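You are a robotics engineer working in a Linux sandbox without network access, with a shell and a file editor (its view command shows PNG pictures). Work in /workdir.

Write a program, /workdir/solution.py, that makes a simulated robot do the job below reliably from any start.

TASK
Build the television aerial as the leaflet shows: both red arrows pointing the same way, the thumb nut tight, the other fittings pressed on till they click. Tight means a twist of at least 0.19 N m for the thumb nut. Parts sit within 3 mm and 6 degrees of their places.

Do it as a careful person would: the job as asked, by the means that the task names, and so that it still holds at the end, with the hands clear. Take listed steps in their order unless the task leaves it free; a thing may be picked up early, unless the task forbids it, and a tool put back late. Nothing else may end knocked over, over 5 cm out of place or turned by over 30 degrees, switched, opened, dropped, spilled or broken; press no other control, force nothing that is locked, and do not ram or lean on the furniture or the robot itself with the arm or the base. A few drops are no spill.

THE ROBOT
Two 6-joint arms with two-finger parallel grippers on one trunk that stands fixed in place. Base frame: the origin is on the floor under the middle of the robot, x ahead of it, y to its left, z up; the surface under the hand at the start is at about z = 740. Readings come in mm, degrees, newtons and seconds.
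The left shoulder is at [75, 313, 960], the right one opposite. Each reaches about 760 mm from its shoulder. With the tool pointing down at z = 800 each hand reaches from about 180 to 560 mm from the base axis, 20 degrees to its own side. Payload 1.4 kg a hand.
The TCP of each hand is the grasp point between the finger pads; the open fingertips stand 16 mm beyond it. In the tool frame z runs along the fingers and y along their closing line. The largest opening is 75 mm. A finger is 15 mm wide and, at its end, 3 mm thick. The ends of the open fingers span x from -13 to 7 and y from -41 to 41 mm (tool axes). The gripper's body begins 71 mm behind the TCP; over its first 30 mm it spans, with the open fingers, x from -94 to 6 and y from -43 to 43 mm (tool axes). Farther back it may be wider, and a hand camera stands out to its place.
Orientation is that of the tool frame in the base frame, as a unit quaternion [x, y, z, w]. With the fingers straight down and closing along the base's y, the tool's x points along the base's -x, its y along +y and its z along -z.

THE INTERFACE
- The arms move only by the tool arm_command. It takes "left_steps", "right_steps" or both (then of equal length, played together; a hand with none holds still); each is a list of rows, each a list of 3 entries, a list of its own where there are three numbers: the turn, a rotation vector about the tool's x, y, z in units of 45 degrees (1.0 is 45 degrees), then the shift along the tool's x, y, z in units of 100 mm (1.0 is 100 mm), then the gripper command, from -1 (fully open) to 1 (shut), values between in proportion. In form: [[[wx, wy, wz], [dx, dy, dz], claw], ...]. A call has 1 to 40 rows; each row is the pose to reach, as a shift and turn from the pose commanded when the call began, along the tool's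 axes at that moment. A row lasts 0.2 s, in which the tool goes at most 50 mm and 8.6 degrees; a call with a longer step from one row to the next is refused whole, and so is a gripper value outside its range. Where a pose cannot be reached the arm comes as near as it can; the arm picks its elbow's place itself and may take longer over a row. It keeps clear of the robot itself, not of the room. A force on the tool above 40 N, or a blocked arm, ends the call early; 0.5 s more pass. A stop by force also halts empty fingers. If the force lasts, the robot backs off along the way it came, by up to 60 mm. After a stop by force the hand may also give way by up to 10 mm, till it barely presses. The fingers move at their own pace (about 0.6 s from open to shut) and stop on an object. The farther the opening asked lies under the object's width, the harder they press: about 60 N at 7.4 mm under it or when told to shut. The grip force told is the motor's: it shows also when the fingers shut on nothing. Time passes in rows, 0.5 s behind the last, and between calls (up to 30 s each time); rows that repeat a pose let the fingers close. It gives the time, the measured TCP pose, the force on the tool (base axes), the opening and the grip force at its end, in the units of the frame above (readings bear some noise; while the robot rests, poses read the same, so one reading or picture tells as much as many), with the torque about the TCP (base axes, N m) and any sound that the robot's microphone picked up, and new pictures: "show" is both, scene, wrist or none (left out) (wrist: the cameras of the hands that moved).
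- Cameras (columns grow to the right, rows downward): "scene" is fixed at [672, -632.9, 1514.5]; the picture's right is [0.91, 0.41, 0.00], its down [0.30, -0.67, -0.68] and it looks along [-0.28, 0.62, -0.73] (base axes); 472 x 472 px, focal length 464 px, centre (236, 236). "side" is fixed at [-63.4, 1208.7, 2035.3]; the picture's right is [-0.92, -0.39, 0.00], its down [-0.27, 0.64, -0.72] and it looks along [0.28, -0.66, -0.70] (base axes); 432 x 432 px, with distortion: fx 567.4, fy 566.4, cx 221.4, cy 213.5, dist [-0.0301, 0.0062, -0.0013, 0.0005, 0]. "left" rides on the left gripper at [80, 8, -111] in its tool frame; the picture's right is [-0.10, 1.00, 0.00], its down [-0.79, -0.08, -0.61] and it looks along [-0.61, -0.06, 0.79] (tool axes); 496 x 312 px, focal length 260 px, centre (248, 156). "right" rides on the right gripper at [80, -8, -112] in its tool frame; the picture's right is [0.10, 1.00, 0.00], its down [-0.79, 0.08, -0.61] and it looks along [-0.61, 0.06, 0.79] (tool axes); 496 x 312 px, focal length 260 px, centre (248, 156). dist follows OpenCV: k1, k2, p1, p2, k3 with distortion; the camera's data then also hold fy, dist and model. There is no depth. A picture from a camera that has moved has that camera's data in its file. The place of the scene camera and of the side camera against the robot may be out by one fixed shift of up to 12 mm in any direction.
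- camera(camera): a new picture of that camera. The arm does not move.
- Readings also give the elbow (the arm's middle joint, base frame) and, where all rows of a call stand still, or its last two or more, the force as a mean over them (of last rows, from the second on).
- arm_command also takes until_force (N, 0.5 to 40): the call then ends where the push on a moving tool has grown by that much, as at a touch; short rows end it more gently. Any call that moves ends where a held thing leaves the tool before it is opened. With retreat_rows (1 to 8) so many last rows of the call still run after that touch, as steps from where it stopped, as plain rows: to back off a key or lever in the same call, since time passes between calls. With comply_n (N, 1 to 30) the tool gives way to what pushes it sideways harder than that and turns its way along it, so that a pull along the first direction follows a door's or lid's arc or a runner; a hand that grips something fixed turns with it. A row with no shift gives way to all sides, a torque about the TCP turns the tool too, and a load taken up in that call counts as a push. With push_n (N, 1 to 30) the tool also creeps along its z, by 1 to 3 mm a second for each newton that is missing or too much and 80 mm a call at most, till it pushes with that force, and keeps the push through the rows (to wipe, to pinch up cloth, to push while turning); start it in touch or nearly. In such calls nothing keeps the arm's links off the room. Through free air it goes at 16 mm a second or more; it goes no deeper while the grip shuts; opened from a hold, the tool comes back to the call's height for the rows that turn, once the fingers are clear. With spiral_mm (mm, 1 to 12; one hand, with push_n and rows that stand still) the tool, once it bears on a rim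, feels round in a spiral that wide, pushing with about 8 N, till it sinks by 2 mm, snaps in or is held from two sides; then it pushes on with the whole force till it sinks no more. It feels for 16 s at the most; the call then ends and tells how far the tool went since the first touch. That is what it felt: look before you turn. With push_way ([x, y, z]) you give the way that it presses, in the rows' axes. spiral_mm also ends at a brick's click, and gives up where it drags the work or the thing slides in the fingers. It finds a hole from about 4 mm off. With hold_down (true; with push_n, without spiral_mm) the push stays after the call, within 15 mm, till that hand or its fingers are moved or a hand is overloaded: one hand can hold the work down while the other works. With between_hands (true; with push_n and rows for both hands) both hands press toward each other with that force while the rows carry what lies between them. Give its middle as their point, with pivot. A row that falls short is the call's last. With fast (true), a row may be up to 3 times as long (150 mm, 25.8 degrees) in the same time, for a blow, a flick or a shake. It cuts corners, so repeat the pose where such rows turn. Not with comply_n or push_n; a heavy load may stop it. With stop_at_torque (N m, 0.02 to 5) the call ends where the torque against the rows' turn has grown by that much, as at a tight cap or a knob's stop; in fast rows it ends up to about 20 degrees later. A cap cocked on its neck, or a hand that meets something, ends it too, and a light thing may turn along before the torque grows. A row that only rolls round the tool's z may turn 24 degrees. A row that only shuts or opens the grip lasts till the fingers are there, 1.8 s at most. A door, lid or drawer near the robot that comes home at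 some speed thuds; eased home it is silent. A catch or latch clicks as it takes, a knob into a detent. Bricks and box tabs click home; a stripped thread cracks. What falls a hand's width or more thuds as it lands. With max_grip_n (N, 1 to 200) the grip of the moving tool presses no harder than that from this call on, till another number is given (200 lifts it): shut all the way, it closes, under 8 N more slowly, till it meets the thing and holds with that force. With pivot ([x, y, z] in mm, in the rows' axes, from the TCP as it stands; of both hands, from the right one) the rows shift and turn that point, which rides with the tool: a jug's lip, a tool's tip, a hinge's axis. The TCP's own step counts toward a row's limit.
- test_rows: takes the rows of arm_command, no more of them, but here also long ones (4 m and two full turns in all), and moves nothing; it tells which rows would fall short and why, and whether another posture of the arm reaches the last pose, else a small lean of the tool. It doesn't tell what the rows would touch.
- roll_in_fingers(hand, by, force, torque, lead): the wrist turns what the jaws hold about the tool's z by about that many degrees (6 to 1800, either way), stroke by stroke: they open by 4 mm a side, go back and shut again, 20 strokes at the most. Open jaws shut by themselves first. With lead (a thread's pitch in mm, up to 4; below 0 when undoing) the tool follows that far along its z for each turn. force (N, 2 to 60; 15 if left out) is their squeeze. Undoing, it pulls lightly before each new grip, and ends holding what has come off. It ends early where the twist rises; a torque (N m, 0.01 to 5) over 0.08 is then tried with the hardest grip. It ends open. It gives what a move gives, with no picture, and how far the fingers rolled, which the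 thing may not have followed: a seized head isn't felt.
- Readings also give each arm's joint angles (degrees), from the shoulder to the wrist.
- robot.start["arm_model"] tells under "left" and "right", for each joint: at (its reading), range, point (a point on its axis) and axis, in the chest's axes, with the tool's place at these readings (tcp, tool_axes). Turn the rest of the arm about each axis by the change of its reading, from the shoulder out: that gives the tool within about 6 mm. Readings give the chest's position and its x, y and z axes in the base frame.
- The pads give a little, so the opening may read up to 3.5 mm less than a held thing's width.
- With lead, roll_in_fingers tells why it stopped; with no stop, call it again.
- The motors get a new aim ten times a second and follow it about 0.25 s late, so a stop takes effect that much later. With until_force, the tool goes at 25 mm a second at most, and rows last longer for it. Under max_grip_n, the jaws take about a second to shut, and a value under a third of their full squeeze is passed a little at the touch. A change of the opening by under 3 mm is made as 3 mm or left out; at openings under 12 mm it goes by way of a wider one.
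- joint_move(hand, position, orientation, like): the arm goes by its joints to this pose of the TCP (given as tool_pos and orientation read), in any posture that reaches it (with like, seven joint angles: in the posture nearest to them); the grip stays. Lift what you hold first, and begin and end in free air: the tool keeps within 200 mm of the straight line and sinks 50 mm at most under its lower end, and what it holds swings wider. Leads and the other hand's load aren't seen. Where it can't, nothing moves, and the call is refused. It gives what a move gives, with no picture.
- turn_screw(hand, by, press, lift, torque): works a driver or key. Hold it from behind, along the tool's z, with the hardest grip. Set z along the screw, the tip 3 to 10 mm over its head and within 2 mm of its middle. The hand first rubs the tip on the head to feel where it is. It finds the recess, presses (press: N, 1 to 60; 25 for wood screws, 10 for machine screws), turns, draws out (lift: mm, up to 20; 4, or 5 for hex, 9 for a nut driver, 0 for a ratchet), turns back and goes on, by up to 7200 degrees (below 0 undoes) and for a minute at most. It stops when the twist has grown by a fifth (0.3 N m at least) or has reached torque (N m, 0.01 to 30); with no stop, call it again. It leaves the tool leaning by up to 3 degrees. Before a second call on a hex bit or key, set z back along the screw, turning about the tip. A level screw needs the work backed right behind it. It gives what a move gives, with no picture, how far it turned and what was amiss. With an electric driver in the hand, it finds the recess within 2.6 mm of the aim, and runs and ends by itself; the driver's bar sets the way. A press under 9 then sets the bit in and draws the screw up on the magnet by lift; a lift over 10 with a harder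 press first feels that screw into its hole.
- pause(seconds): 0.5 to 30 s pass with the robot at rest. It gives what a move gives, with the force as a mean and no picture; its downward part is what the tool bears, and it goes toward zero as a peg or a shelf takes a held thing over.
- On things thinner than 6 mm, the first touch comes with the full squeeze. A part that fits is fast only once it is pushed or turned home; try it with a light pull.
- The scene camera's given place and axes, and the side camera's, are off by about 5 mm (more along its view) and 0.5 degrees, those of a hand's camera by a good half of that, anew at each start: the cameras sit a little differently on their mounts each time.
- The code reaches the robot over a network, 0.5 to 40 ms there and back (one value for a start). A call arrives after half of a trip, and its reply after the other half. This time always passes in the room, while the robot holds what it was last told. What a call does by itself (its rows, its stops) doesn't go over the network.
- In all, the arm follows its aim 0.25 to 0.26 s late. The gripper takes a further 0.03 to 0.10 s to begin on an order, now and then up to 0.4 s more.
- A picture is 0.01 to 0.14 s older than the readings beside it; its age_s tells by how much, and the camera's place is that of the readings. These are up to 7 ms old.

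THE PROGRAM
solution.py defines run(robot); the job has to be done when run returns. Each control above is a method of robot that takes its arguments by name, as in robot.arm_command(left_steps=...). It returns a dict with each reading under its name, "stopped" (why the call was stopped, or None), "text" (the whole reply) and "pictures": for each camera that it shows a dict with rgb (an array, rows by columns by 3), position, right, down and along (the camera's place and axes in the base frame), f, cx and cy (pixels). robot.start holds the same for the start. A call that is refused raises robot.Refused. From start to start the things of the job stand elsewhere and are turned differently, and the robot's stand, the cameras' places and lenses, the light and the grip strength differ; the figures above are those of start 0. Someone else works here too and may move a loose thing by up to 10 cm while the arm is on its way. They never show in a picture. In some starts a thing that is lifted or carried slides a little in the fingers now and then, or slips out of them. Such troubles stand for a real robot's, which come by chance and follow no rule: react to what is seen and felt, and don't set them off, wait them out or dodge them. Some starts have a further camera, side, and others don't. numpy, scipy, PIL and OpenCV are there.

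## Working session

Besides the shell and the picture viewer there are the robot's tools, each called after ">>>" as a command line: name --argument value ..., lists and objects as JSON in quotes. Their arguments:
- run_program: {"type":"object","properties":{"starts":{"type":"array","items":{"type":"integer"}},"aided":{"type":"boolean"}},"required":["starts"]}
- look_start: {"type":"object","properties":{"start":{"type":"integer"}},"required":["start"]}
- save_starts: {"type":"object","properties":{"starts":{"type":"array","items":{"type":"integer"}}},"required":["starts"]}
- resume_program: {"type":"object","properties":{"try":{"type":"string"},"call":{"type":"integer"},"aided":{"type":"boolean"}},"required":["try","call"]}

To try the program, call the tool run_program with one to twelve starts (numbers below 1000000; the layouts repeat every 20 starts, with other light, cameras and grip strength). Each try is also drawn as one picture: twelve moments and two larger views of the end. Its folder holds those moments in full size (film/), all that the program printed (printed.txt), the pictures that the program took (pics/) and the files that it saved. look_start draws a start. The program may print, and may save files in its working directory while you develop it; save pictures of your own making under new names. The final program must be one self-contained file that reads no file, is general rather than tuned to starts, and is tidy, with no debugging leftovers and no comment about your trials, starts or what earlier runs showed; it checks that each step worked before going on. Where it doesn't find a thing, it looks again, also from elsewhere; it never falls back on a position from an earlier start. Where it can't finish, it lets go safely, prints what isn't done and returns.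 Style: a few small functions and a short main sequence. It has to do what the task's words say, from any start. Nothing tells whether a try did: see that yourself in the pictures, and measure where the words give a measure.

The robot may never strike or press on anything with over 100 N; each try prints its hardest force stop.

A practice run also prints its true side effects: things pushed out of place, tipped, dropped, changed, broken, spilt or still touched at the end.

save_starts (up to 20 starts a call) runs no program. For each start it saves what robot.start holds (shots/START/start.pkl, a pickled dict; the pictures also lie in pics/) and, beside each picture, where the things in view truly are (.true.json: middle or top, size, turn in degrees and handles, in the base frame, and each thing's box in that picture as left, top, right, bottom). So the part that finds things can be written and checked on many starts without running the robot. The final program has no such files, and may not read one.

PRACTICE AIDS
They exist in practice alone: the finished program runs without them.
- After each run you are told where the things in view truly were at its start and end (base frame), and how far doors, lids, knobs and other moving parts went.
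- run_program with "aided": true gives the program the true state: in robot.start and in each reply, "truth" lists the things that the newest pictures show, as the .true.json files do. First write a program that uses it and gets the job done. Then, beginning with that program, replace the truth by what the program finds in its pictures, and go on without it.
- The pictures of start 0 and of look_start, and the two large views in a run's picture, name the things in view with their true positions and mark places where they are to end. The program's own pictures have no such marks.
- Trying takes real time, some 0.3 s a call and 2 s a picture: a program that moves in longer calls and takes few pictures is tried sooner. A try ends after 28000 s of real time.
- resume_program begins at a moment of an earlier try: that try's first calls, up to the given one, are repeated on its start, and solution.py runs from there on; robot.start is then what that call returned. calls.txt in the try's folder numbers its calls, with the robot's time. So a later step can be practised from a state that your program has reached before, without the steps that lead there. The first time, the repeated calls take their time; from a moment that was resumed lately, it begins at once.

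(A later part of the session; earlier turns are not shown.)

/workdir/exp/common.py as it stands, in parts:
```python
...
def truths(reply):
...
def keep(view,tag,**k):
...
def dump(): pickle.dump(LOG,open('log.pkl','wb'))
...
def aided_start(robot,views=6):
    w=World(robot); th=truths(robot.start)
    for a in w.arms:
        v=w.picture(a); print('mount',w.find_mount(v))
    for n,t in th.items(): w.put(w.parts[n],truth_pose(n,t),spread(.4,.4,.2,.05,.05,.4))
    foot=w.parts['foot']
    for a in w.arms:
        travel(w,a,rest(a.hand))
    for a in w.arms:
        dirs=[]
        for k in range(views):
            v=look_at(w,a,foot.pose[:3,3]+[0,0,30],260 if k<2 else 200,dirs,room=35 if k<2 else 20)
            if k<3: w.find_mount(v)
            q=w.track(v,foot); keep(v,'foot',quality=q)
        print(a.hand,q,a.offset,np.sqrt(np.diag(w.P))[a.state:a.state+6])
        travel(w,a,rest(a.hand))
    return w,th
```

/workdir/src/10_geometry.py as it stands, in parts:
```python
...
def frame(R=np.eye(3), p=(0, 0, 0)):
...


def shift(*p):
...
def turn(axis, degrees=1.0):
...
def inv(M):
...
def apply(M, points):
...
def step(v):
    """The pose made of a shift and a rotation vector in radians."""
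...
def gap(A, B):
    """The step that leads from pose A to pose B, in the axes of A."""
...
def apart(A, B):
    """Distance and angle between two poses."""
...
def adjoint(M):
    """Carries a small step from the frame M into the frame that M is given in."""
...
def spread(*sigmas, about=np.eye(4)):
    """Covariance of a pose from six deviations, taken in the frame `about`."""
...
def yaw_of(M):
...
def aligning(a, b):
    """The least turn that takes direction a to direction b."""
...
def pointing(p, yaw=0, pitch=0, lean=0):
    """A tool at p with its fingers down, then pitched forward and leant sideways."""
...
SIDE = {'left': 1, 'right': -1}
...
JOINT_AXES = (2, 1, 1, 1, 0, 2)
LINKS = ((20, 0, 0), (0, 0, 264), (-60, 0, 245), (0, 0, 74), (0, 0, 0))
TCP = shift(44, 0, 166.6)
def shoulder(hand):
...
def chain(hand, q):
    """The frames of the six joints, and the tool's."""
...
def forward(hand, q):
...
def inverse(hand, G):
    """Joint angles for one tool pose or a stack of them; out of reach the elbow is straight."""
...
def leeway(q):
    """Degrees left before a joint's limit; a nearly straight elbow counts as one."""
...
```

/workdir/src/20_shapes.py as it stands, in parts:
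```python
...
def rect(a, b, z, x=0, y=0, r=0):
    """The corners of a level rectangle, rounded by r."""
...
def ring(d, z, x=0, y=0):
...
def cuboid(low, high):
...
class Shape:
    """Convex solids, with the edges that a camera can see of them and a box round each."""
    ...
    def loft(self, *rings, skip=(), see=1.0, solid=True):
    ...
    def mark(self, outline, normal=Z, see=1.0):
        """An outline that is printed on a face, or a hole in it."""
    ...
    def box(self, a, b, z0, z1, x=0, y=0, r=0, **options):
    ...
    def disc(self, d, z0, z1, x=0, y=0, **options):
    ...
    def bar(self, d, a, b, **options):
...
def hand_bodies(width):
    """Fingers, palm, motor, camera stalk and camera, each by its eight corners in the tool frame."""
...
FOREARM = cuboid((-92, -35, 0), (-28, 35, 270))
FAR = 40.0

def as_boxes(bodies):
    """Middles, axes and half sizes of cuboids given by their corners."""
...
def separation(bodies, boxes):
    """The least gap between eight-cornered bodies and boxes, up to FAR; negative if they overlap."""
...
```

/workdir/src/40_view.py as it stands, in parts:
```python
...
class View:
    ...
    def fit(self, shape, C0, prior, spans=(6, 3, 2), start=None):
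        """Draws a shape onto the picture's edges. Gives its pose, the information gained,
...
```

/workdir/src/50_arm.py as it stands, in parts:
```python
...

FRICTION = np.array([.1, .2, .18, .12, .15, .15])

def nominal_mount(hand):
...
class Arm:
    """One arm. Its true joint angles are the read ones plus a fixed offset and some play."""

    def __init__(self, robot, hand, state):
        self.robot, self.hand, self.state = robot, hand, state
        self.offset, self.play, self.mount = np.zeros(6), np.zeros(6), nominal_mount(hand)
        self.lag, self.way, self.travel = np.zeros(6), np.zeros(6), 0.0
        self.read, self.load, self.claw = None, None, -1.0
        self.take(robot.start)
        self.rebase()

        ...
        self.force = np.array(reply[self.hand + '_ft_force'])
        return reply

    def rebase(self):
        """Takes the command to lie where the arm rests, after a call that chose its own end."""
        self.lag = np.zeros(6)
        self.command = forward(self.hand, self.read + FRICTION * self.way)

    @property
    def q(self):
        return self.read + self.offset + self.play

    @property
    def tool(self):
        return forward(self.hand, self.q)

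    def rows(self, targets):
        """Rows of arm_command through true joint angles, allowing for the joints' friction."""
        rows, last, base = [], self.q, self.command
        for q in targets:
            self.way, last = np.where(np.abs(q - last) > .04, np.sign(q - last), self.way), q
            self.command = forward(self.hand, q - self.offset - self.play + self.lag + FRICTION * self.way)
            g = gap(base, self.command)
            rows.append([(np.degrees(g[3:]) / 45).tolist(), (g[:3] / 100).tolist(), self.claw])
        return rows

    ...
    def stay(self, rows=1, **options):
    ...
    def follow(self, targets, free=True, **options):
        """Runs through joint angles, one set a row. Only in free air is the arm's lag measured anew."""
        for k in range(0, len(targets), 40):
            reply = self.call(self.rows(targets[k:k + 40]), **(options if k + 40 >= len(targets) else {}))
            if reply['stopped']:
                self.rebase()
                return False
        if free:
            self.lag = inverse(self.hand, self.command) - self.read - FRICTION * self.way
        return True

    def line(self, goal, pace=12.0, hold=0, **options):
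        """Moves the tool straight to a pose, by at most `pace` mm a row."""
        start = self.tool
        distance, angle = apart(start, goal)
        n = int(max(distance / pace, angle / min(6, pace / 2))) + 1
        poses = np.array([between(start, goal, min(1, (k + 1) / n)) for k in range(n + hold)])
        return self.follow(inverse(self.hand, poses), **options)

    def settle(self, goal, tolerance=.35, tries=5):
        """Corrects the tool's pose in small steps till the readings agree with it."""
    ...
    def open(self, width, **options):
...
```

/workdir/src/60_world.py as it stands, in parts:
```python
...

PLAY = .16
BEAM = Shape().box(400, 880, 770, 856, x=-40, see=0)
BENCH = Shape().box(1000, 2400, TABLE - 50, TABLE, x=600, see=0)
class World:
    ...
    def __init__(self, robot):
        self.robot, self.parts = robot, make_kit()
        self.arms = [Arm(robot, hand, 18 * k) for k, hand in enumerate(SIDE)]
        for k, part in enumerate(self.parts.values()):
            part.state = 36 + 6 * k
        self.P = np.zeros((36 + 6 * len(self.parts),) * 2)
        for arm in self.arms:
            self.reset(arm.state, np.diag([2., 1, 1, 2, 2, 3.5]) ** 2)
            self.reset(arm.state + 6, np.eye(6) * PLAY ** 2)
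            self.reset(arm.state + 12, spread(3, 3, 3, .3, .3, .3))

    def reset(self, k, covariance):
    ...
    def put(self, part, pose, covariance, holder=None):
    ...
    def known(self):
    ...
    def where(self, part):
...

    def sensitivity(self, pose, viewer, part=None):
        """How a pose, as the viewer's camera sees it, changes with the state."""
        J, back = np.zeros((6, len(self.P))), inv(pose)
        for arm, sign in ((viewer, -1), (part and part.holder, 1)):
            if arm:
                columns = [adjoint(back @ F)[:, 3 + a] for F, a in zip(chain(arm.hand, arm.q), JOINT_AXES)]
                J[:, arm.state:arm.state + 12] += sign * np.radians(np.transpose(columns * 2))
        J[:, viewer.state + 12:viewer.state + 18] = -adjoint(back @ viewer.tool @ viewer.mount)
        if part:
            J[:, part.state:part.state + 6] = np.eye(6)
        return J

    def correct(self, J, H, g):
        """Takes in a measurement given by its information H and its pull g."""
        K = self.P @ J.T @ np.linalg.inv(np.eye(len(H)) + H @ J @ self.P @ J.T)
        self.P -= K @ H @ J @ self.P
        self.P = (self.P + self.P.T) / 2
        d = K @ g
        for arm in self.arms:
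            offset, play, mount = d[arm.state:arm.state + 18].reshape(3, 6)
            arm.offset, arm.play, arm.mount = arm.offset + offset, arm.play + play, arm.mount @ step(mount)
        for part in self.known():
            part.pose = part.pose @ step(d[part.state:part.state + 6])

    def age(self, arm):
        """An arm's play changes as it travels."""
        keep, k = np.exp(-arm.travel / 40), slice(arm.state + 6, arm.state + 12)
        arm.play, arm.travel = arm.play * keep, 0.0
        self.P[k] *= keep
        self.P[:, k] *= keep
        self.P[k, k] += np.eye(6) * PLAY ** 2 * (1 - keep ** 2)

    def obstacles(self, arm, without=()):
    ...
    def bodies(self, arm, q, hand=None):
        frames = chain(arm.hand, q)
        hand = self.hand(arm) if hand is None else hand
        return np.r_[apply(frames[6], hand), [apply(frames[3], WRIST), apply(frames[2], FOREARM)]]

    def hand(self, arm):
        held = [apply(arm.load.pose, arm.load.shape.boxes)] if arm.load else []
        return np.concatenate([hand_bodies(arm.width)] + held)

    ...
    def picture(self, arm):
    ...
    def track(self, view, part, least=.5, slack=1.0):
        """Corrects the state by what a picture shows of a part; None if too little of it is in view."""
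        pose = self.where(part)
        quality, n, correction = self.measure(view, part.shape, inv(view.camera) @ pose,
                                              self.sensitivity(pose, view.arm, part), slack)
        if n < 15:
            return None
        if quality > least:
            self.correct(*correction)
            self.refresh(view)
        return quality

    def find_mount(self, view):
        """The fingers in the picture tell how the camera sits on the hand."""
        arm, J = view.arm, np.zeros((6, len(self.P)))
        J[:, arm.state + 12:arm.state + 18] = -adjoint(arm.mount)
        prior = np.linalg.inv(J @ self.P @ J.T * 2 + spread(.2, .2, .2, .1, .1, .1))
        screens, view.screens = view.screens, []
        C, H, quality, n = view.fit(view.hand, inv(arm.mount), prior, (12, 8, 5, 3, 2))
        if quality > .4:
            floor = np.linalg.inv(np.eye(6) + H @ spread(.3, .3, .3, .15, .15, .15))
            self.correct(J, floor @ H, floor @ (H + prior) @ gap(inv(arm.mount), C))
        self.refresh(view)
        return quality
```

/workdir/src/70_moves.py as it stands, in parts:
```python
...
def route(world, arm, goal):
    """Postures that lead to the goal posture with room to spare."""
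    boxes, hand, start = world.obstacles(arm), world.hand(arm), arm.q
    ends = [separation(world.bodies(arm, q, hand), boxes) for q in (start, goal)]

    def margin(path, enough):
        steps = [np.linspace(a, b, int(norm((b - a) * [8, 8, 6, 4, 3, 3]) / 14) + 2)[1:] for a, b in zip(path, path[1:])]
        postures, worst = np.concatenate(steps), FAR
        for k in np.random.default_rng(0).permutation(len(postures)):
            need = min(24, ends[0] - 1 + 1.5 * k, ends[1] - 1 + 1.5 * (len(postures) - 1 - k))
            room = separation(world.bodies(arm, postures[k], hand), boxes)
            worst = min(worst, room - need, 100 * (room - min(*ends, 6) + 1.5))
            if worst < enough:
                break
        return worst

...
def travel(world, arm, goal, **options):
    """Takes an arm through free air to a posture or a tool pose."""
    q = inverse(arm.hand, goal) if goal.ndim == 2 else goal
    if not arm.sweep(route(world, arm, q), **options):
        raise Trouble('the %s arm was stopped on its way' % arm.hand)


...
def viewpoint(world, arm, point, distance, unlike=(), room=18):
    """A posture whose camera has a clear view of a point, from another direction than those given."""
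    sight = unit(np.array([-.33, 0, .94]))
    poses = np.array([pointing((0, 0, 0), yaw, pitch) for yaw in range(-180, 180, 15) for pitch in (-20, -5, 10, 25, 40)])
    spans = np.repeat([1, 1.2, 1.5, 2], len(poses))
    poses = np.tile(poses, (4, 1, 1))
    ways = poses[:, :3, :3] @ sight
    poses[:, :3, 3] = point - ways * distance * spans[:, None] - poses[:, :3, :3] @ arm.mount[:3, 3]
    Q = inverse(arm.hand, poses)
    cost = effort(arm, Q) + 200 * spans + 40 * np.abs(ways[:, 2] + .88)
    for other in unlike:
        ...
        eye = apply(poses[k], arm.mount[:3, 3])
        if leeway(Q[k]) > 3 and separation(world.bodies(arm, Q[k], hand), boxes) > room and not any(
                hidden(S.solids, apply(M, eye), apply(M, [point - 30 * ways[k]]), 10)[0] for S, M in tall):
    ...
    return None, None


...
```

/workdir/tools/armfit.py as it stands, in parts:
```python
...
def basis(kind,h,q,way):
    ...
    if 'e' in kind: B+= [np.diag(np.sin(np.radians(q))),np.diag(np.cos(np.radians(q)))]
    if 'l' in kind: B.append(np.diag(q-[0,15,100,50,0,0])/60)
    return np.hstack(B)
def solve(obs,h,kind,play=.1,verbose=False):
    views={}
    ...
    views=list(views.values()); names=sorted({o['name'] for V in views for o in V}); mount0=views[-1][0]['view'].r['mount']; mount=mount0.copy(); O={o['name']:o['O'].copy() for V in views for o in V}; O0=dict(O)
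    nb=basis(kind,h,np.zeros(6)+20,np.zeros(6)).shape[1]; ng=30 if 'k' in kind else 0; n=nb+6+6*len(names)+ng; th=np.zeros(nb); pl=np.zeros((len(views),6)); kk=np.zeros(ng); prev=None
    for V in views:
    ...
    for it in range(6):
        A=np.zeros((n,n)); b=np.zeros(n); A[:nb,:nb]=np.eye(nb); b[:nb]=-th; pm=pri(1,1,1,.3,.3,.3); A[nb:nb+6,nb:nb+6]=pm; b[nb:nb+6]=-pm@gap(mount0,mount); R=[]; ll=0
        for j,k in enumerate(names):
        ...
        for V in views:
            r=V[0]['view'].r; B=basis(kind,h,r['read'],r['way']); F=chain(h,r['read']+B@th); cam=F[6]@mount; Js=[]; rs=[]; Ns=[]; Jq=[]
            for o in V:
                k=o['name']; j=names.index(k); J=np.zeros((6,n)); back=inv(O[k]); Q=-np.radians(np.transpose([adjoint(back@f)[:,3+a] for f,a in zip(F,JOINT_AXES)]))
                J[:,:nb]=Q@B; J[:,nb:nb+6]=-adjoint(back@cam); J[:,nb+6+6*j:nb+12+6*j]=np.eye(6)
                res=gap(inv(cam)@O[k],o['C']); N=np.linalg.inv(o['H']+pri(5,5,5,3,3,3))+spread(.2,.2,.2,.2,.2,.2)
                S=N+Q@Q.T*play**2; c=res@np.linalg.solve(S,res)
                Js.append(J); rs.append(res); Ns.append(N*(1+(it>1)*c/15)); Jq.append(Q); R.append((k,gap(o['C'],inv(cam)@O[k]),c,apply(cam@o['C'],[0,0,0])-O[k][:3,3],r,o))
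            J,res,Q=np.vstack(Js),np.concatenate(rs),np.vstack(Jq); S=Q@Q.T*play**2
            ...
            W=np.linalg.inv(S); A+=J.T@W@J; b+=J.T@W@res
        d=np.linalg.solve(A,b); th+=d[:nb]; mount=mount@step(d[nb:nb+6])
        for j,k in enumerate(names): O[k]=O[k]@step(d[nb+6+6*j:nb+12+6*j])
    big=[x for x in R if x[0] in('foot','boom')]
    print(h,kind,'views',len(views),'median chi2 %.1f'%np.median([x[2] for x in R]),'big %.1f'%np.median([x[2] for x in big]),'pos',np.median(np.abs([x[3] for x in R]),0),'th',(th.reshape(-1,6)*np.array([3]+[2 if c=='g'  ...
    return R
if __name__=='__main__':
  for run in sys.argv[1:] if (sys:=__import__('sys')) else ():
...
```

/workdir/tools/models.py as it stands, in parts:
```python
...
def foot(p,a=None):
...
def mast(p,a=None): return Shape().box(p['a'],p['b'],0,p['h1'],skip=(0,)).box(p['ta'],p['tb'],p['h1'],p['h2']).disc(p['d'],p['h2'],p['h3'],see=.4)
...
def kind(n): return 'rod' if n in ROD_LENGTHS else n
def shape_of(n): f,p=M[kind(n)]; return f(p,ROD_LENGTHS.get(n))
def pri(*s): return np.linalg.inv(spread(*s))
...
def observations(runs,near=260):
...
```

```bash
cd /workdir/tools; python - <<'E'
s=open('armfit.py').read()
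s=s.replace("    if 'l' in kind:","    if '2' in kind: B+= [np.diag(np.sin(2*np.radians(q))),np.diag(np.cos(2*np.radians(q)))]\n    if 'l' in kind:")
s=s.replace("ng=30 if 'k' in kind else 0","GE=[(0,a,sg) for a,sg in ((0,8),(1,8),(2,8))]*('T' in kind)+[(0,3,.02),(0,4,.02)]*('R' in kind)+[(1,0,4),(1,1,4),(2,2,4),(3,2,4),(3,0,4),(4,2,4)]*('L' in kind)+[(6,0,5),(6,1,5),(6,2,5),(6,3,.05),(6,4,.05)]*('H' in kind); ng=len(GE)")
s=s.replace("F=chain(h,r['read']+B@th); cam=F[6]@mount;","F,G=gchain(h,r['read']+B@th,GE,kk); cam=F[6]@mount;")
s=s.replace("J[:,nb+6+6*j:nb+12+6*j]=np.eye(6)\n","J[:,nb+6+6*j:nb+12+6*j]=np.eye(6)\n                for m,(l,a,sg) in enumerate(GE): J[:,n-ng+m]=-adjoint(back@G[l])[:,a]*sg\n                o['pred']=inv(cam)@O[k]\n")
s=s.replace("R=[]; ll=0","R=[]; A[n-ng:,n-ng:]=np.eye(ng); b[n-ng:]=-kk")
s=s.replace("th+=d[:nb];","th+=d[:nb]; kk+=d[n-ng:];")
s=s.replace("""(th.reshape(-1,6)*np.array([3]+[2 if c=='g' else 1 for c in kind.replace('e','ee')])[:,None]).round(1).tolist())""","""(th.reshape(-1,6)*np.array([3]+[2 if c=='g' else 1 for c in kind.replace('e','ee').replace('2','22') if c not in 'TRLH'])[:,None]).round(1).tolist(),(kk*[g[2]*(57 if g[1]>2 else 1) for g in GE]).round(1))""")
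s=s.replace("def solve(","""def gchain(h,q,GE,kk):
    E=np.zeros((7,6))
    for (l,a,sg),x in zip(GE,kk): E[l,a]+=x*sg
    M=np.eye(4); F=[]; G=[]
    for j,(link,ax) in enumerate(zip((shoulder(h),)+LINKS,JOINT_AXES)):
        M=M@shift(link)@step(E[j]); G.append(M); M=M@turn(np.eye(3)[ax],q[j]); F.append(M)
    M=M@step(E[6]); G.append(M)
    return F+[M@TCP],G
def solve(""")
s=s[:s.index("if __name__")]+'''def refit(obs):
    for o in obs:
        if 'pred' in o: o['C'],o['H'],o['q0'],o['n']=o['view'].fit(shape_of(o['name']),o['pred'],pri(2,2,2,1,1,1),(4,3,2))
    good=[o for o in obs if o['q0']>.55]
    for o in good: o['C'],o['H'],o['q0'],o['n']=o['view'].fit(shape_of(o['name']),o['C'],pri(9,9,9,3,3,3),(2,2))
    return good
'''
open('armfit.py','w').write(s)
E
cat > /tmp/h.py <<'E'
import sys; sys.path.insert(0,'/workdir/tools')
from armfit import *
import armfit,functools; armfit.shape_of=functools.cache(shape_of)
for run,hs in (('008_start3',SIDE),('008_start4',['left'])):
    obs=[o for o in observations([run]) if o['q0']>.5 and o['n']>20]
    for h in hs:
        O=[o for o in obs if o['view'].r['hand']==h]
        for it in range(2): solve(O,h,'eT'); O=refit(O)
        for k in ('','T','TR','L','H','gT','e','2','eT','eg','egTRL'): R=solve(O,h,k)
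E
python /tmp/h.py | cut -c1-220 | sed 's/median //; s/views //'
```

```text
left eT 22 chi2 7.2 big 5.7 pos [1.46 1.49 1.56] th [[0.7, -0.9, 1.0, -0.2, 1.5, 1.8], [-0.1, 0.9, -0.2, -0.5, -0.6, 0.0], [-0.2, 0.3, 0.4, 0.4, -0.4, -0.0]] [ 2.3 -1.2  0.8]
left eT 22 chi2 9.4 big 7.3 pos [1.32 1.22 1.7 ] th [[1.0, -0.7, 0.8, -0.7, 2.0, 1.9], [-0.1, 0.8, -0.1, -0.0, -0.8, 0.1], [-0.3, 0.4, 0.3, 0.8, -0.9, -0.1]] [ 1.9 -2.   2.9]
left  22 chi2 13.7 big 8.7 pos [1.32 1.76 2.01] th [[0.6, 0.2, 0.4, -0.5, 1.2, 1.8]] []
left T 22 chi2 12.5 big 7.6 pos [1.51 1.51 1.79] th [[0.6, 0.4, 0.9, -0.8, 1.1, 1.8]] [ 2.9 -1.4  3.8]
left TR 22 chi2 11.2 big 10.4 pos [1.27 1.36 1.36] th [[0.6, 1.2, 0.3, -0.3, 1.4, 1.7]] [-0.6 -1.3 -0.1  0.2 -1.5]
left L 22 chi2 11.8 big 8.3 pos [1.34 1.42 1.67] th [[1.0, 0.6, 0.0, -0.5, 1.0, 2.0]] [ 0.4 -2.8 -0.3 -2.1  0.7 -1. ]
left H 22 chi2 13.0 big 10.0 pos [1.37 1.88 1.85] th [[0.6, 0.4, 0.4, -0.6, 1.2, 1.8]] [-1.6 -0.4 -5.4 -0.   0.2]
left gT 22 chi2 10.1 big 7.7 pos [1.32 1.5  1.73] th [[0.8, -0.9, 0.7, -0.4, 1.1, 1.9], [0.0, 0.6, 0.1, 0.4, 1.3, -0.0]] [ 3.  -2.3  3.9]
left e 22 chi2 10.0 big 8.0 pos [1.18 1.37 1.73] th [[0.9, -0.6, 0.2, -0.5, 2.0, 1.8], [-0.5, 0.9, -0.2, 0.0, -0.7, 0.1], [-0.5, 0.3, 0.2, 0.9, -0.8, -0.2]] []
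left 2 22 chi2 10.2 big 7.3 pos [1.44 1.28 1.71] th [[0.7, -0.5, 0.2, -0.0, 1.5, 1.7], [-0.2, 0.7, 0.3, 0.3, -0.5, 0.0], [-0.3, 0.1, 0.1, 0.5, -0.4, -0.1]] []
left eT 22 chi2 9.5 big 7.6 pos [1.37 1.19 1.64] th [[1.0, -0.7, 0.8, -0.8, 2.0, 1.9], [-0.1, 0.8, -0.1, -0.0, -0.8, 0.1], [-0.4, 0.5, 0.4, 0.8, -0.9, -0.1]] [ 1.9 -2.   2.9]
left eg 22 chi2 9.5 big 8.0 pos [1.02 1.24 1.61] th [[0.9, -2.2, -0.1, -0.6, 2.0, 1.8], [0.0, 0.6, 0.0, 0.1, 0.5, -0.0], [-0.5, -0.4, -0.3, 0.6, -0.2, 0.1], [-1.1, 1.3, -0.4, 1.8, -1.6, -0.4]] []
left egTRL 22 chi2 8.2 big 8.1 pos [1.1  1.   1.22] th [[1.3, 1.0, -0.1, -1.8, 2.4, 1.7], [0.0, 0.3, -0.1, 0.4, 0.6, 0.0], [0.4, -0.8, -0.3, 1.5, -0.2, 0.1], [-1.4, 1.1, -0.5, 1.2, -2.1, -0.1]] [ 0.7 -1.   4
right eT 37 chi2 5.3 big 3.9 pos [0.92 1.01 1.23] th [[1.0, -0.3, 1.1, -4.0, 0.5, -0.7], [-0.5, 0.0, 0.2, -1.2, -0.6, -0.0], [-0.7, -1.0, 0.4, 0.2, 0.1, -0.2]] [-16.2   0.6   0.7]
right eT 37 chi2 7.6 big 6.2 pos [0.97 1.02 1.3 ] th [[0.1, -0.6, 1.0, -3.8, 0.4, -0.7], [-0.2, 0.4, -0.1, -1.2, -0.5, 0.0], [0.1, -0.4, 0.2, -0.1, 0.1, -0.1]] [-17.5   0.3   1.6]
right  37 chi2 27.9 big 23.5 pos [1.63 2.34 2.16] th [[0.8, -1.8, 4.7, -7.1, 0.6, -0.3]] []
right T 37 chi2 8.1 big 7.4 pos [1.1  1.26 1.35] th [[0.1, -0.6, 1.3, -5.6, 0.5, -0.7]] [-16.9   0.    3.4]
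right TR 37 chi2 7.6 big 7.0 pos [0.9  1.08 1.11] th [[0.2, -0.4, 1.0, -5.3, 0.4, -0.6]] [-18.8   0.6   0.7  -0.3  -0.7]
right L 37 chi2 23.0 big 14.6 pos [1.4  2.51 1.38] th [[1.3, -0.5, 1.0, -5.4, 0.5, 0.2]] [-13.6  -3.3  -0.7   0.6   2.5   3.2]
right H 37 chi2 26.0 big 21.0 pos [1.75 2.26 2.04] th [[0.8, -1.6, 4.9, -7.5, 0.6, -0.1]] [ -4.3  -1.1 -13.    0.1   0.1]
right gT 37 chi2 7.5 big 7.5 pos [0.9  0.97 1.24] th [[0.1, -1.3, 1.4, -5.1, 0.6, -0.7], [0.0, 0.4, -0.2, 0.8, 1.1, -0.0]] [-16.4   0.7   4.2]
right e 37 chi2 17.2 big 14.2 pos [1.51 1.22 1.76] th [[-0.2, -3.7, 4.4, -3.7, 0.1, -0.4], [1.9, 2.6, -0.1, -1.6, -1.0, 0.1], [0.6, 0.0, -0.5, -1.6, 0.4, -0.3]] []
right 2 37 chi2 16.3 big 10.7 pos [1.66 1.31 1.64] th [[0.5, -3.2, 4.5, -5.2, 0.5, -0.5], [1.1, 1.4, -0.3, -0.9, -0.6, -0.3], [-0.2, -0.6, 0.2, 0.1, 0.1, -0.1]] []
right eT 37 chi2 7.3 big 5.9 pos [0.99 0.96 1.25] th [[0.0, -0.6, 1.0, -3.8, 0.5, -0.7], [-0.2, 0.4, -0.1, -1.2, -0.5, 0.0], [0.1, -0.4, 0.2, -0.1, 0.1, -0.1]] [-17.4   0.3   1.7]
right eg 37 chi2 15.5 big 14.7 pos [1.58 1.26 1.63] th [[-0.3, -6.3, 6.3, -4.9, 0.1, -0.4], [0.0, 0.9, -0.7, 0.9, 0.3, 0.0], [1.9, 0.9, -0.6, 0.4, -0.7, 0.0], [1.4, 1.7, -1.6, -4.3, 0.9, -0.6]] []
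right egTRL 37 chi2 6.8 big 6.1 pos [0.69 0.86 1.03] th [[0.0, -0.4, 1.6, -4.2, 0.6, -0.6], [0.0, 0.1, -0.3, 0.6, 0.5, -0.0], [0.1, -0.0, -0.3, -0.2, -0.4, 0.0], [0.4, 0.5, 0.6, -0.9, -0.3, -0.1]] [-19.    0
left eT 19 chi2 10.1 big 6.1 pos [1.26 0.77 0.79] th [[2.3, -1.3, -0.3, 4.1, 4.0, -0.8], [0.5, 0.4, 0.7, -0.4, -0.7, -0.1], [-1.0, 0.2, 0.1, 0.6, -1.0, -0.1]] [17.   2.5 -7.9]
left eT 17 chi2 12.5 big 8.6 pos [1.2  0.61 1.15] th [[0.7, -0.9, 0.5, 4.6, 3.7, -0.9], [-0.3, 0.4, 0.1, -1.0, -0.7, 0.0], [0.3, -0.3, 0.4, 0.3, -0.7, -0.1]] [17.6  2.  -6.4]
left  17 chi2 80.9 big 13.7 pos [2.75 4.43 2.12] th [[2.4, 2.0, -2.5, 4.0, 3.3, -0.2]] []
left T 17 chi2 13.3 big 9.7 pos [1.47 0.76 1.09] th [[1.0, -0.6, 0.7, 3.5, 3.1, -1.1]] [18.5  2.9 -5.4]
left TR 17 chi2 9.7 big 11.4 pos [1.08 0.56 0.67] th [[0.9, 0.4, -0.0, 4.1, 3.4, -1.0]] [14.   1.9 -8.8  0.5 -1.6]
left L 17 chi2 76.9 big 19.6 pos [3.03 4.47 1.21] th [[2.7, 0.4, -0.6, 3.2, 3.4, -0.1]] [ 4.4 -0.2 -9.7  3.8 -2.5 -4.9]
left H 17 chi2 81.2 big 13.9 pos [2.77 4.47 2.14] th [[2.5, 2.0, -2.5, 4.0, 3.3, -0.2]] [ 0.9  0.1 -0.3  0.3  0. ]
left gT 17 chi2 11.4 big 7.4 pos [0.78 0.72 1.05] th [[0.9, -1.4, 0.4, 3.5, 3.0, -1.0], [0.0, 0.5, 0.3, 0.8, 1.4, 0.0]] [18.8  2.  -3.3]
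left e 17 chi2 17.1 big 13.8 pos [1.43 1.03 1.11] th [[-0.4, 2.6, -3.1, 4.3, 4.6, -0.4], [-3.5, -1.9, 0.9, -0.9, -0.7, 0.0], [1.8, 0.1, 0.7, 0.3, -1.6, 0.1]] []
left 2 17 chi2 16.2 big 16.2 pos [1.66 1.23 1.32] th [[1.4, 3.0, -3.0, 4.9, 3.5, -0.5], [-2.0, -1.5, 0.0, -1.0, -0.4, 0.0], [-0.2, -0.2, -0.8, 0.4, -0.6, -0.1]] []
left eT 17 chi2 12.7 big 9.2 pos [1.2 0.6 1.1] th [[0.7, -0.8, 0.5, 4.6, 3.6, -0.9], [-0.3, 0.4, 0.1, -1.0, -0.7, 0.0], [0.3, -0.3, 0.4, 0.3, -0.6, -0.1]] [17.6  2.  -6.4]
left eg 17 chi2 15.9 big 15.6 pos [1.   0.89 1.24] th [[-0.7, 3.3, -3.0, 3.5, 4.3, -0.4], [0.0, -0.5, 0.4, 0.4, 0.4, 0.0], [-3.6, -0.5, 0.5, -0.2, -0.1, 0.0], [3.9, -0.3, 1.3, -0.1, -2.7, 0.1]] []
left egTRL 17 chi2 7.0 big 7.0 pos [0.76 0.29 0.61] th [[0.8, 1.1, -0.1, 3.9, 3.8, -1.1], [0.0, -0.1, 0.4, 0.3, 0.6, 0.0], [-0.1, 0.2, -0.8, -0.5, -0.3, 0.0], [0.1, 0.9, 0.3, -1.2, -1.1, -0.1]] [12.8  1.2 -2
```

```bash
cd /workdir/src
cat > 30_parts.py <<'E'


# ---------------------------------------------------------------- the kit

STUDS = dict(reflector=-178, dipole=-128, red=-82, orange=-46, yellow=46, green=81, blue=116, purple=151, white=186)
ROD_LENGTHS = dict(red=171, orange=161, yellow=151, green=141, blue=131, purple=121, white=111)
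SHINY = .2
PAD = np.array([1, 0, 10.])


def foot_shape():
    top = 29.5
    S = Shape().box(200, 120.3, 10, top, r=30.3).box(200, 120.6, 0, 10, r=30.2).mark(rect(25.2, 16.1, top))
    half = [[31.4, 9.4, top], [61.4, 9.4, top], [61.4, 23.7, top]]
    S.mark(half + [[86.4, 0, top]] + [[x, -y, z] for x, y, z in half[::-1]])
    return S.loft(ring(5.7, top, -62, -15), ring(5.7, 39.4, -62, -15), ring(4.1, 40.4, -62, -15))


def boom_shape():
    S = Shape().box(390, 21.9, 1.2, 12, x=3, r=3.5).mark(rect(14.6, 10.7, 12))
    S.mark([[18.7, 6.9, 12], [33.7, 0, 12], [18.7, -6.9, 12]])
    for x in STUDS.values():
        S.loft(rect(5.6, 9.5, 12, x), rect(5.6, 9.5, 17.4, x), rect(4, 7.9, 18.4, x))
    return S


def mast_shape():
    return Shape().box(24.4, 15.5, 0, 109.5).box(13.6, 9.7, 109.5, 120).disc(5.5, 120, 133.5, see=.4)


def rod_shape(length):
    S = Shape().box(14, 20, 0, 24).mark(rect(7, 11, 0), -Z, .5)
    for s in (1, -1):
        S.bar(4.5, (0, 10 * s, 13), (0, length / 2 * s, 13), skip=(0,), see=SHINY)
    return S


def dipole_shape():
    S = Shape().box(35.6, 48, 0, 23.6, solid=False).box(35.6, 48, 0, 15, see=0)
    S.mark(rect(30.1, 42.4, 23.6)).mark(rect(22.2, 33, 16))
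    for s in (1, -1):
        S.box(2.8, 48, 0, 23.6, x=16.4 * s, see=0).box(35.6, 2.8, 0, 23.6, y=22.6 * s, see=0)
        S.disc(5.8, 16, 17.9, y=10.1 * s, skip=(0,)).bar(4.5, (-8, 108 * s, 15), (8, 108 * s, 15), see=0)
        for x in (-11.4, 11.4):
            S.bar(4.5, (x, 24 * s, 15), (x, 102 * s, 15), skip=(0, 1), see=SHINY)
    return S


def reflector_shape():
    S = Shape().box(13.8, 23, 0, 14.5).box(9.4, 14.8, 14.5, 98)
    for z in (12, 34, 56, 78):
        S.bar(3.8, (0, -105.4, z), (0, 105.4, z), skip=(0, 1), see=SHINY)
    for y in (-105.4, 105.4):
        S.bar(3.2, (0, y, 12), (0, y, 78), skip=(0, 1), see=SHINY)
    return S


def lid_shape():
    return Shape().box(35.7, 47.8, 6.2, 13, r=2).box(29, 41, 0, 6.2, see=.3)


def washer_shape():
    return Shape().disc(25, 0, 4.6).mark(ring(6, 4.6))


def nut_shape():
    return Shape().disc(26.1, 0, 14).mark(ring(12, 14)).mark(ring(5.3, 14))


def knob_shape():
    return Shape().disc(21.8, 0, 16)


def grips(point, yaws, width, pitches, price=0, leans=(0,), firm=True):
    """Ways to hold a part: the tool's pose in the part's frame, the width held, a price, and
    whether the part can be pressed home in this grip."""
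    return [(pointing(point, yaw, 0, lean) @ turn(Y, -pitch) @ shift(-PAD), width, price + abs(pitch - 8) / 3, firm)
            for yaw in yaws for lean in leans for pitch in pitches]


class Part:
    """A thing of the kit. Its pose is in the tool frame while an arm holds it, else in the base frame."""

    def __init__(self, name, shape, symmetry, ways=()):
        self.name, self.shape, self.ways = name, shape, list(ways)
        self.turns = np.array([turn(Z, a) for a in np.arange(symmetry) * 360 / symmetry])
        corners = shape.boxes[0]
        self.middle = corners.mean(0)
        self.pose = self.holder = self.state = None
        self.fitted = False


def make_kit():
    ACROSS, ALONG, ROUND, TILTS = (0, 180), (90, 270), range(0, 360, 15), range(-30, 61, 10)
    parts = [
        Part('foot', foot_shape(), 1),
        Part('boom', boom_shape(), 1, grips((0, 0, 8.5), ACROSS, 22, range(-10, 21, 10)) +
             grips((0, 0, 10), ACROSS, 22, (-20, 30, 40), 5)),
        Part('mast', mast_shape(), 2, grips((0, 0, 92), ACROSS, 15.6, TILTS) + grips((0, 0, 92), ALONG, 24.6, TILTS, 8)),
        Part('dipole', dipole_shape(), 2, grips((0, 0, 11), ALONG, 36, TILTS)),
        Part('reflector', reflector_shape(), 2, grips((0, 0, 82), ALONG, 10, TILTS) + grips((0, 0, 90), ACROSS, 15, TILTS, 8)),
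        Part('lid', lid_shape(), 2, grips((0, 0, 12.5), ALONG, 36, range(-20, 31, 10)) +
             grips((0, 0, 12.5), ACROSS, 48, range(-20, 31, 10), 3)),
        Part('washer', washer_shape(), 24, grips((0, 0, 6.6), ROUND, 25, (0,))),
        Part('nut', nut_shape(), 24, grips((0, 0, 10), ROUND, 26.5, (0,))),
        Part('knob', knob_shape(), 24, grips((0, 0, 10.5), ROUND, 22, range(-30, 41, 10)))]
    parts += [Part(colour, rod_shape(length), 2, grips((0, 0, 13), ALONG, 14, TILTS)) for colour, length in ROD_LENGTHS.items()]
    return {part.name: part for part in parts}
E
python - <<'E'
s=open('50_arm.py').read()
s=s.replace("FRICTION = np.array([.1, .2, .18, .12, .15, .15])","FRICTION = np.array([.05, .1, .08, .08, .1, .12])\nSAG = np.array([0, .23, .1, .75, 1., 0])")
s=s.replace('''    """One arm. Its true joint angles are the read ones plus a fixed offset and some play."""''','''    """One arm. Each true joint angle is the read one plus four errors: play, a fixed offset, a sag
    under the hand's weight and a drift over its range. The arm's base may be shifted too."""''')
s=s.replace("self.offset, self.play, self.mount = np.zeros(6), np.zeros(6), nominal_mount(hand)","self.errors = np.array([0 * SAG, 0 * SAG, SAG, 0 * SAG])\n        self.origin, self.mount = np.zeros(3), nominal_mount(hand)")
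s=s.replace('''    @property
    def q(self):
        return self.read + self.offset + self.play

    @property
    def tool(self):
        return forward(self.hand, self.q)
''','''    def causes(self, q):
        """What each of the four errors is multiplied by in a posture."""
        F = np.array(chain(self.hand, q))
        arms, axes = apply(F[5], 90 * Z) - F[:6, :3, 3], F[range(6), :3, JOINT_AXES]
        levers = (axes[:, 1] * arms[:, 0] - axes[:, 0] * arms[:, 1] - [0, 350, 300, 0, 0, 0]) / 100
        return np.array([np.ones(6), np.ones(6), levers, (q - [0, 15, 100, 50, 0, 0]) / 60])

    def error(self, q):
        return (self.errors * self.causes(q)).sum(0)

    def frames(self, q):
        return shift(self.origin) @ np.array(chain(self.hand, q))

    def solve(self, G):
        return inverse(self.hand, shift(-self.origin) @ G)

    @property
    def q(self):
        return self.read + self.error(self.read)

    @property
    def tool(self):
        return self.frames(self.q)[6]
''')
s=s.replace("        rows, last, base = [], self.q, self.command","        rows, last, base, error = [], self.q, self.command, self.error(self.read)")
s=s.replace("            self.command = forward(self.hand, q - self.offset - self.play + self.lag + FRICTION * self.way)","            error = self.error(q - error)\n            self.command = forward(self.hand, q - error + self.lag + FRICTION * self.way)")
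s=s.replace("""            self.lag = inverse(self.hand, self.command) - self.read - FRICTION * self.way
        return True""","""            self.lag = inverse(self.hand, self.command) - self.read - FRICTION * self.way
            if np.abs(self.lag).max() > 2.5:
                self.rebase()
                return False
        return True""")
s=s.replace("self.follow(inverse(self.hand, poses), **options)","self.follow(self.solve(poses), **options)")
open('50_arm.py','w').write(s)
s=open('60_world.py').read()
s=s.replace("PLAY = .16\nBEAM = Shape().box(400, 880, 770, 856, x=-40, see=0)","PLAY = .13\nBEAM = Shape().box(400, 880, 780, 852, x=-47, see=0)\nTRUNK = as_boxes(np.array([cuboid((-100, -448, 775), (162, 448, 859)), cuboid((-100, -85, 850), (110, 85, 1500))]))")
s=s.replace("Arm(robot, hand, 18 * k)","Arm(robot, hand, 33 * k)").replace("36 + 6 *","66 + 6 *")
s=s.replace("""            self.reset(arm.state, np.diag([2., 1, 1, 2, 2, 3.5]) ** 2)
            self.reset(arm.state + 6, np.eye(6) * PLAY ** 2)
            self.reset(arm.state + 12, spread(3, 3, 3, .3, .3, .3))
""","""            k = slice(arm.state, arm.state + 33)
            self.P[k, k] = np.diag(np.r_[[PLAY] * 6, 1, 1, 1, 3, 3, 3.5, .4 * SAG + .02, [.25] * 6, [15] * 3,
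                                         3, 3, 4, np.radians([.3] * 3)] ** 2)
            usual = inverse(arm.hand, pointing((350, 250 * SIDE[arm.hand], 820)))
            self.correct(self.swing(arm, usual, arm.frames(usual)[6])[:3], np.eye(3) / 5 ** 2, np.zeros(3))
""")
a=s.index("    def sensitivity("); b=s.index("    def correct(")
s=s[:a]+'''    def swing(self, arm, read, pose):
        """How a pose that rides on a hand changes with the state."""
        J, back = np.zeros((6, len(self.P))), inv(pose)
        joints = np.transpose([adjoint(back @ F)[:, 3 + a] for F, a in zip(arm.frames(read + arm.error(read)), JOINT_AXES)])
        J[:, arm.state:arm.state + 24] = np.radians(np.tile(joints, 4)) * arm.causes(read).ravel()
        J[:3, arm.state + 24:arm.state + 27] = back[:3, :3]
        return J

    def sensitivity(self, viewer, part):
        """How a part's pose, as the viewer's camera sees it, changes with the state."""
        pose = self.where(part)
        J = -self.swing(viewer, viewer.read, pose)
        if part.holder:
            J += self.swing(part.holder, part.holder.read, pose)
        J[:, viewer.state + 27:viewer.state + 33] = -adjoint(inv(pose) @ viewer.tool @ viewer.mount)
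        J[:, part.state:part.state + 6] = np.eye(6)
        return J

'''+s[b:]
s=s.replace("""            offset, play, mount = d[arm.state:arm.state + 18].reshape(3, 6)
            arm.offset, arm.play, arm.mount = arm.offset + offset, arm.play + play, arm.mount @ step(mount)""","""            errors, origin, mount = np.split(d[arm.state:arm.state + 33], [24, 27])
            arm.errors, arm.origin = arm.errors + errors.reshape(4, 6), arm.origin + origin
            arm.mount = arm.mount @ step(mount)""")
s=s.replace("slice(arm.state + 6, arm.state + 12)\n        arm.play, arm.travel = arm.play * keep, 0.0","slice(arm.state, arm.state + 6)\n        arm.errors[0], arm.travel = arm.errors[0] * keep, 0.0")
s=s.replace("        frames = chain(arm.hand, q)\n","        frames = arm.frames(q)\n")
s=s.replace("""    def hand(self, arm):""","""    def room(self, arm, q, hand, boxes):
        \"\"\"The least gap between an arm in a posture and the things round it, the robot itself included.\"\"\"
        F = chain(arm.hand, q - arm.error(q))
        own = as_boxes(np.array([apply(F[0], POST), apply(F[1], UPPER_ARM)]))
        own = [np.concatenate(pair) for pair in zip(own, TRUNK)]
        return min(separation(self.bodies(arm, q, hand), boxes), 3 * separation(apply(F[6], hand[:10]), own) + 6)

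    def hand(self, arm):""")
s=s.replace("self.sensitivity(pose, view.arm, part)","self.sensitivity(view.arm, part)").replace("J[:, arm.state + 12:arm.state + 18]","J[:, arm.state + 27:arm.state + 33]")
open('60_world.py','w').write(s)
s=open('20_shapes.py').read()
s=s.replace("FAR = 40.0","UPPER_ARM = cuboid((-50, -55, 0), (50, 55, 264))\nPOST = cuboid((-60, -60, -110), (60, 60, 55))\nFAR = 40.0")
open('20_shapes.py','w').write(s)
s=open('70_moves.py').read()
s=s.replace("separation(world.bodies(arm, q, hand), boxes)","world.room(arm, q, hand, boxes)").replace("separation(world.bodies(arm, postures[k], hand), boxes)","world.room(arm, postures[k], hand, boxes)").replace("separation(world.bodies(arm, Q[k], hand), boxes)","world.room(arm, Q[k], hand, boxes)")
s=s.replace("q = inverse(arm.hand, goal) if","q = arm.solve(goal) if").replace("    Q = inverse(arm.hand, poses)\n    cost","    Q = arm.solve(poses)\n    cost").replace("leeway(Q[k]) > 3","leeway(Q[k]) > 7")
open('70_moves.py','w').write(s)
s=open('../exp/common.py').read()
s=s.replace("a.offset,np.sqrt(np.diag(w.P))[a.state:a.state+6]","a.errors[1],a.origin").replace("spread(.4,.4,.2,.05,.05,.4))","spread(.4,.4,.2,.05,.05,.4) if n=='foot' else spread(1.5,1.5,.3,.3,.3,1))")
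open('../exp/common.py','w').write(s)
E
cat > 80_hands.py <<'E'


# ---------------------------------------------------------------- taking and placing

BACK_OFF = 45


def strain(Q):
    """A price for postures near the joints' limits."""
    spare = leeway(Q)
    return np.where(spare < 6, np.inf, np.maximum(0, 25 - spare) * 2 + np.maximum(0, 60 - Q[..., 2]) / 2)


class Plan:
    """How an arm is to take a part and where it is to leave it."""

    def __init__(self, arm, way, target, opening, cost):
        self.arm, (self.grip, self.width, _, self.firm) = arm, way
        self.target, self.opening, self.cost = target, opening, cost


def fitting(world, arm, part, way, pose, boxes, rise):
    """The room that the hand has at a part in some pose, and the opening that suits; None if it has none."""
    grip, width = way[:2]
    G = pose @ grip
    Q = arm.solve(np.array([G, G @ shift(0, 0, -BACK_OFF), shift(0, 0, rise) @ G]))
    if leeway(Q).min() < 5:
        return None
    own = as_boxes(apply(inv(grip), part.shape.boxes))
    for opening in (width + 16, width + 10, width + 6):
        hand = hand_bodies(opening)
        tips = np.r_[hand, apply(shift(0, 0, -12), hand[[0, 3]])]
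        room = min(world.room(arm, q, tips, boxes) for q in Q[:2])
        if room > .5 and separation(hand[[1, 2, 4, 5, 6, 7, 8, 9]], own) > 1 and world.room(arm, Q[2], hand, boxes) > .5:
            return min(room, 2 + world.room(arm, Q[0], hand[[1, 2, 4, 5, 6, 7, 8, 9, 9, 9]], boxes) / 3), opening
    return None


def plan_move(world, arm, part, targets, ways=None, pose=None, rise=25):
    """The best way for an arm to take a part and to leave it in one of the target poses."""
    ways, pose = part.ways if ways is None else ways, part.pose if pose is None else pose
    boxes, held = world.obstacles(arm, [part]), np.array([way[0] for way in ways])
    here, there = arm.solve(pose @ held), arm.solve(np.array(targets)[:, None] @ held)
    cost = np.array([way[2] for way in ways]) + strain(here) + strain(there) + np.abs(there - here).max(-1) / 12
    checked, best = {}, None
    for n, k in enumerate(np.argsort(cost, None)):
        t, g = divmod(k, len(ways))
        if cost[t, g] > (best.cost if best else 1e6) or len(checked) > 400:
            break
        if g not in checked:
            checked[g] = fitting(world, arm, part, ways[g], pose, boxes, rise)
        if checked[g]:
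            checked[t, g] = fitting(world, arm, part, ways[g], targets[t], boxes, rise)
        if checked[g] and checked[t, g]:
            total = cost[t, g] + sum(3 * max(0, 8 - room) + ways[g][1] + 16 - opening for room, opening in (checked[g], checked[t, g]))
            if best is None or total < best.cost:
                best = Plan(arm, ways[g], targets[t], (checked[g][1], checked[t, g][1]), total)
    return best


def take_hold(world, arm, part, plan):
    """Books a part as held, centred between the fingers and square to them."""
    pose = inv(arm.tool) @ part.pose
    pad = apply(plan.grip, PAD)
    seen = apply(pose, pad)
    pose = shift(seen * [1, 0, 1]) @ aligning(pose[:3, :3] @ plan.grip[:3, 1], Y) @ shift(-seen) @ pose
    world.put(part, pose, spread(1, .3, 1, 1, 1.5, 1, about=inv(pose) @ shift(PAD)), arm)
    arm.load = part


def let_go(world, arm, opening, pose=None):
    part, arm.load = arm.load, None
    world.put(part, world.where(part) if pose is None else pose, spread(1, 1, 1, 1, 1, 1))
    arm.open(opening)
E
cat > ../exp/t1.py <<'E'
def extra(r,h):
    skip=('t:','left_','right_','chest','left joints','right joints','truth')
    return [l for l in r['text'].split('\n') if not l.startswith(skip)],r[h+'_ft_force'],r[h+'_width']
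def tr(a,n):
    t=truths(a.reply).get(n); return t and (t['centre'],t['yaw'],t['tilt'],t['foot_top_z'])
def snap(w,a,*parts,tag='',least=.45):
    v=w.picture(a); qs=[w.track(v,p,least) for p in parts]; keep(v,tag,poses={p.name:w.where(p) for p in w.known()}); print(' seen',tag,[q and round(q,2) for q in qs]); return v
def pick(w,part,plan):
    a=plan.arm; a.claw=1-min(75,plan.opening[0])/37.5
    travel(w,a,part.pose@plan.grip@shift(0,0,-BACK_OFF),show=True); snap(w,a,part,tag='pre')
    G=part.pose@plan.grip; a.line(G@shift(0,0,-22)); a.line(G,8,hold=1); a.settle(G,.8); a.stay(show=True); snap(w,a,part,tag='at')
    a.claw=1; r=a.stay(); print(' closed',part.name,extra(r,a.hand),r[a.hand+'_gripper_force']); take_hold(w,a,part,plan)
    a.line(shift(0,0,35)@a.tool,8,hold=1,show=True); snap(w,a,part,tag='held'); print(' inhand',gap(inv(plan.grip),part.pose)*[1,1,1,57,57,57],a.width,w.where(part)[:3,3],tr(a,part.name))
def goal_for(w,part,base,seat,up):
    Ts=base.pose@seat@part.turns; now=w.where(part); Tg=min(Ts,key=lambda M:apart(M,now)[1])
    if len(Ts)>2: Tg=Tg@turn(Z,yaw_of(inv(Tg)@now))
    return Tg@shift(0,0,up)@inv(part.pose)
def insert(w,part,plan,base,seat,depth,force=20,spiral=3,off=(0,0),also=()):
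    a=plan.arm
    travel(w,a,shift(0,0,depth+22)@plan.target@inv(part.pose),show=True); snap(w,a,base,*also,part,tag='hover')
    G=shift(*off,0)@goal_for(w,part,base,seat,depth+8); a.line(G,8,hold=1,show=True); snap(w,a,base,*also,part,tag='near')
    G=shift(*off,0)@goal_for(w,part,base,seat,depth+2.5); a.line(G,4,hold=1); a.settle(G,.5)
    print(' before',gap(goal_for(w,part,base,seat,0)@part.pose,w.where(part))*[1,1,1,57,57,57],tr(a,part.name))
    way=(a.tool[:3,:3].T@-Z).tolist()
    r=a.stay(5,push_n=force,push_way=way,show=True,**({'spiral_mm':spiral} if spiral else {})); a.rebase()
    print(' push',r['t'],r['stopped'],extra(r,a.hand),gap(goal_for(w,part,base,seat,0)@part.pose,w.where(part))*[1,1,1,57,57,57],tr(a,part.name),tr(a,base.name)); keep(w.picture(a),'pushed')
def release(w,plan):
    a=plan.arm; let_go(w,a,plan.opening[1]); a.line(a.tool@shift(0,0,-BACK_OFF),10,hold=1,show=True)
def best_plan(w,part,targets,arms=None,**k):
    P=[p for p in (plan_move(w,a,part,targets,**k) for a in arms or w.arms) if p]; p=min(P,key=lambda p:p.cost)
    print('plan',part.name,p.arm.hand,round(p.cost),p.opening,p.arm.solve(part.pose@p.grip).round(),p.arm.solve(p.target@p.grip).round()); return p
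E
cat > ../exp/e1.py <<'E'
def run(robot):
    try:
        w,th=aided_start(robot,4); L,R=w.arms; K=w.parts; foot,mast=K['foot'],K['mast']
        seat=shift(0,0,8)
        plan=best_plan(w,mast,foot.pose@seat@mast.turns,[R]); pick(w,mast,plan); insert(w,mast,plan,foot,seat,22)
        a=R; r=a.stay(3); print(extra(r,'right'),a.tool[:3,3]); G=a.tool
        for dz in (2,4,8,14,0):
            a.line(shift(0,0,dz)@G,3,hold=2,free=False,show=True); print(dz,a.tool[:3,3]-G[:3,3],extra(a.reply,'right'),tr(a,'foot'),tr(a,'mast'))
        for k in range(1,4):
            a.line(shift(-10*k,-30*k,4)@G@turn(Z,-15*k),8,hold=2,free=False,show=True); print(k,a.tool[:3,3]-G[:3,3],extra(a.reply,'right'),tr(a,'foot'),tr(a,'mast'))
        a.line(shift(0,0,G[2,3]-a.tool[2,3])@a.tool,3,hold=1,free=False); release(w,plan)
    finally: dump()
E
cd ..; sed -i 's#exp/common.py exp/$1.py#exp/common.py $(for e in "$@"; do echo exp/$e.py; done)#' mk; ./mk t1 e1
```

```text
(no output)
```

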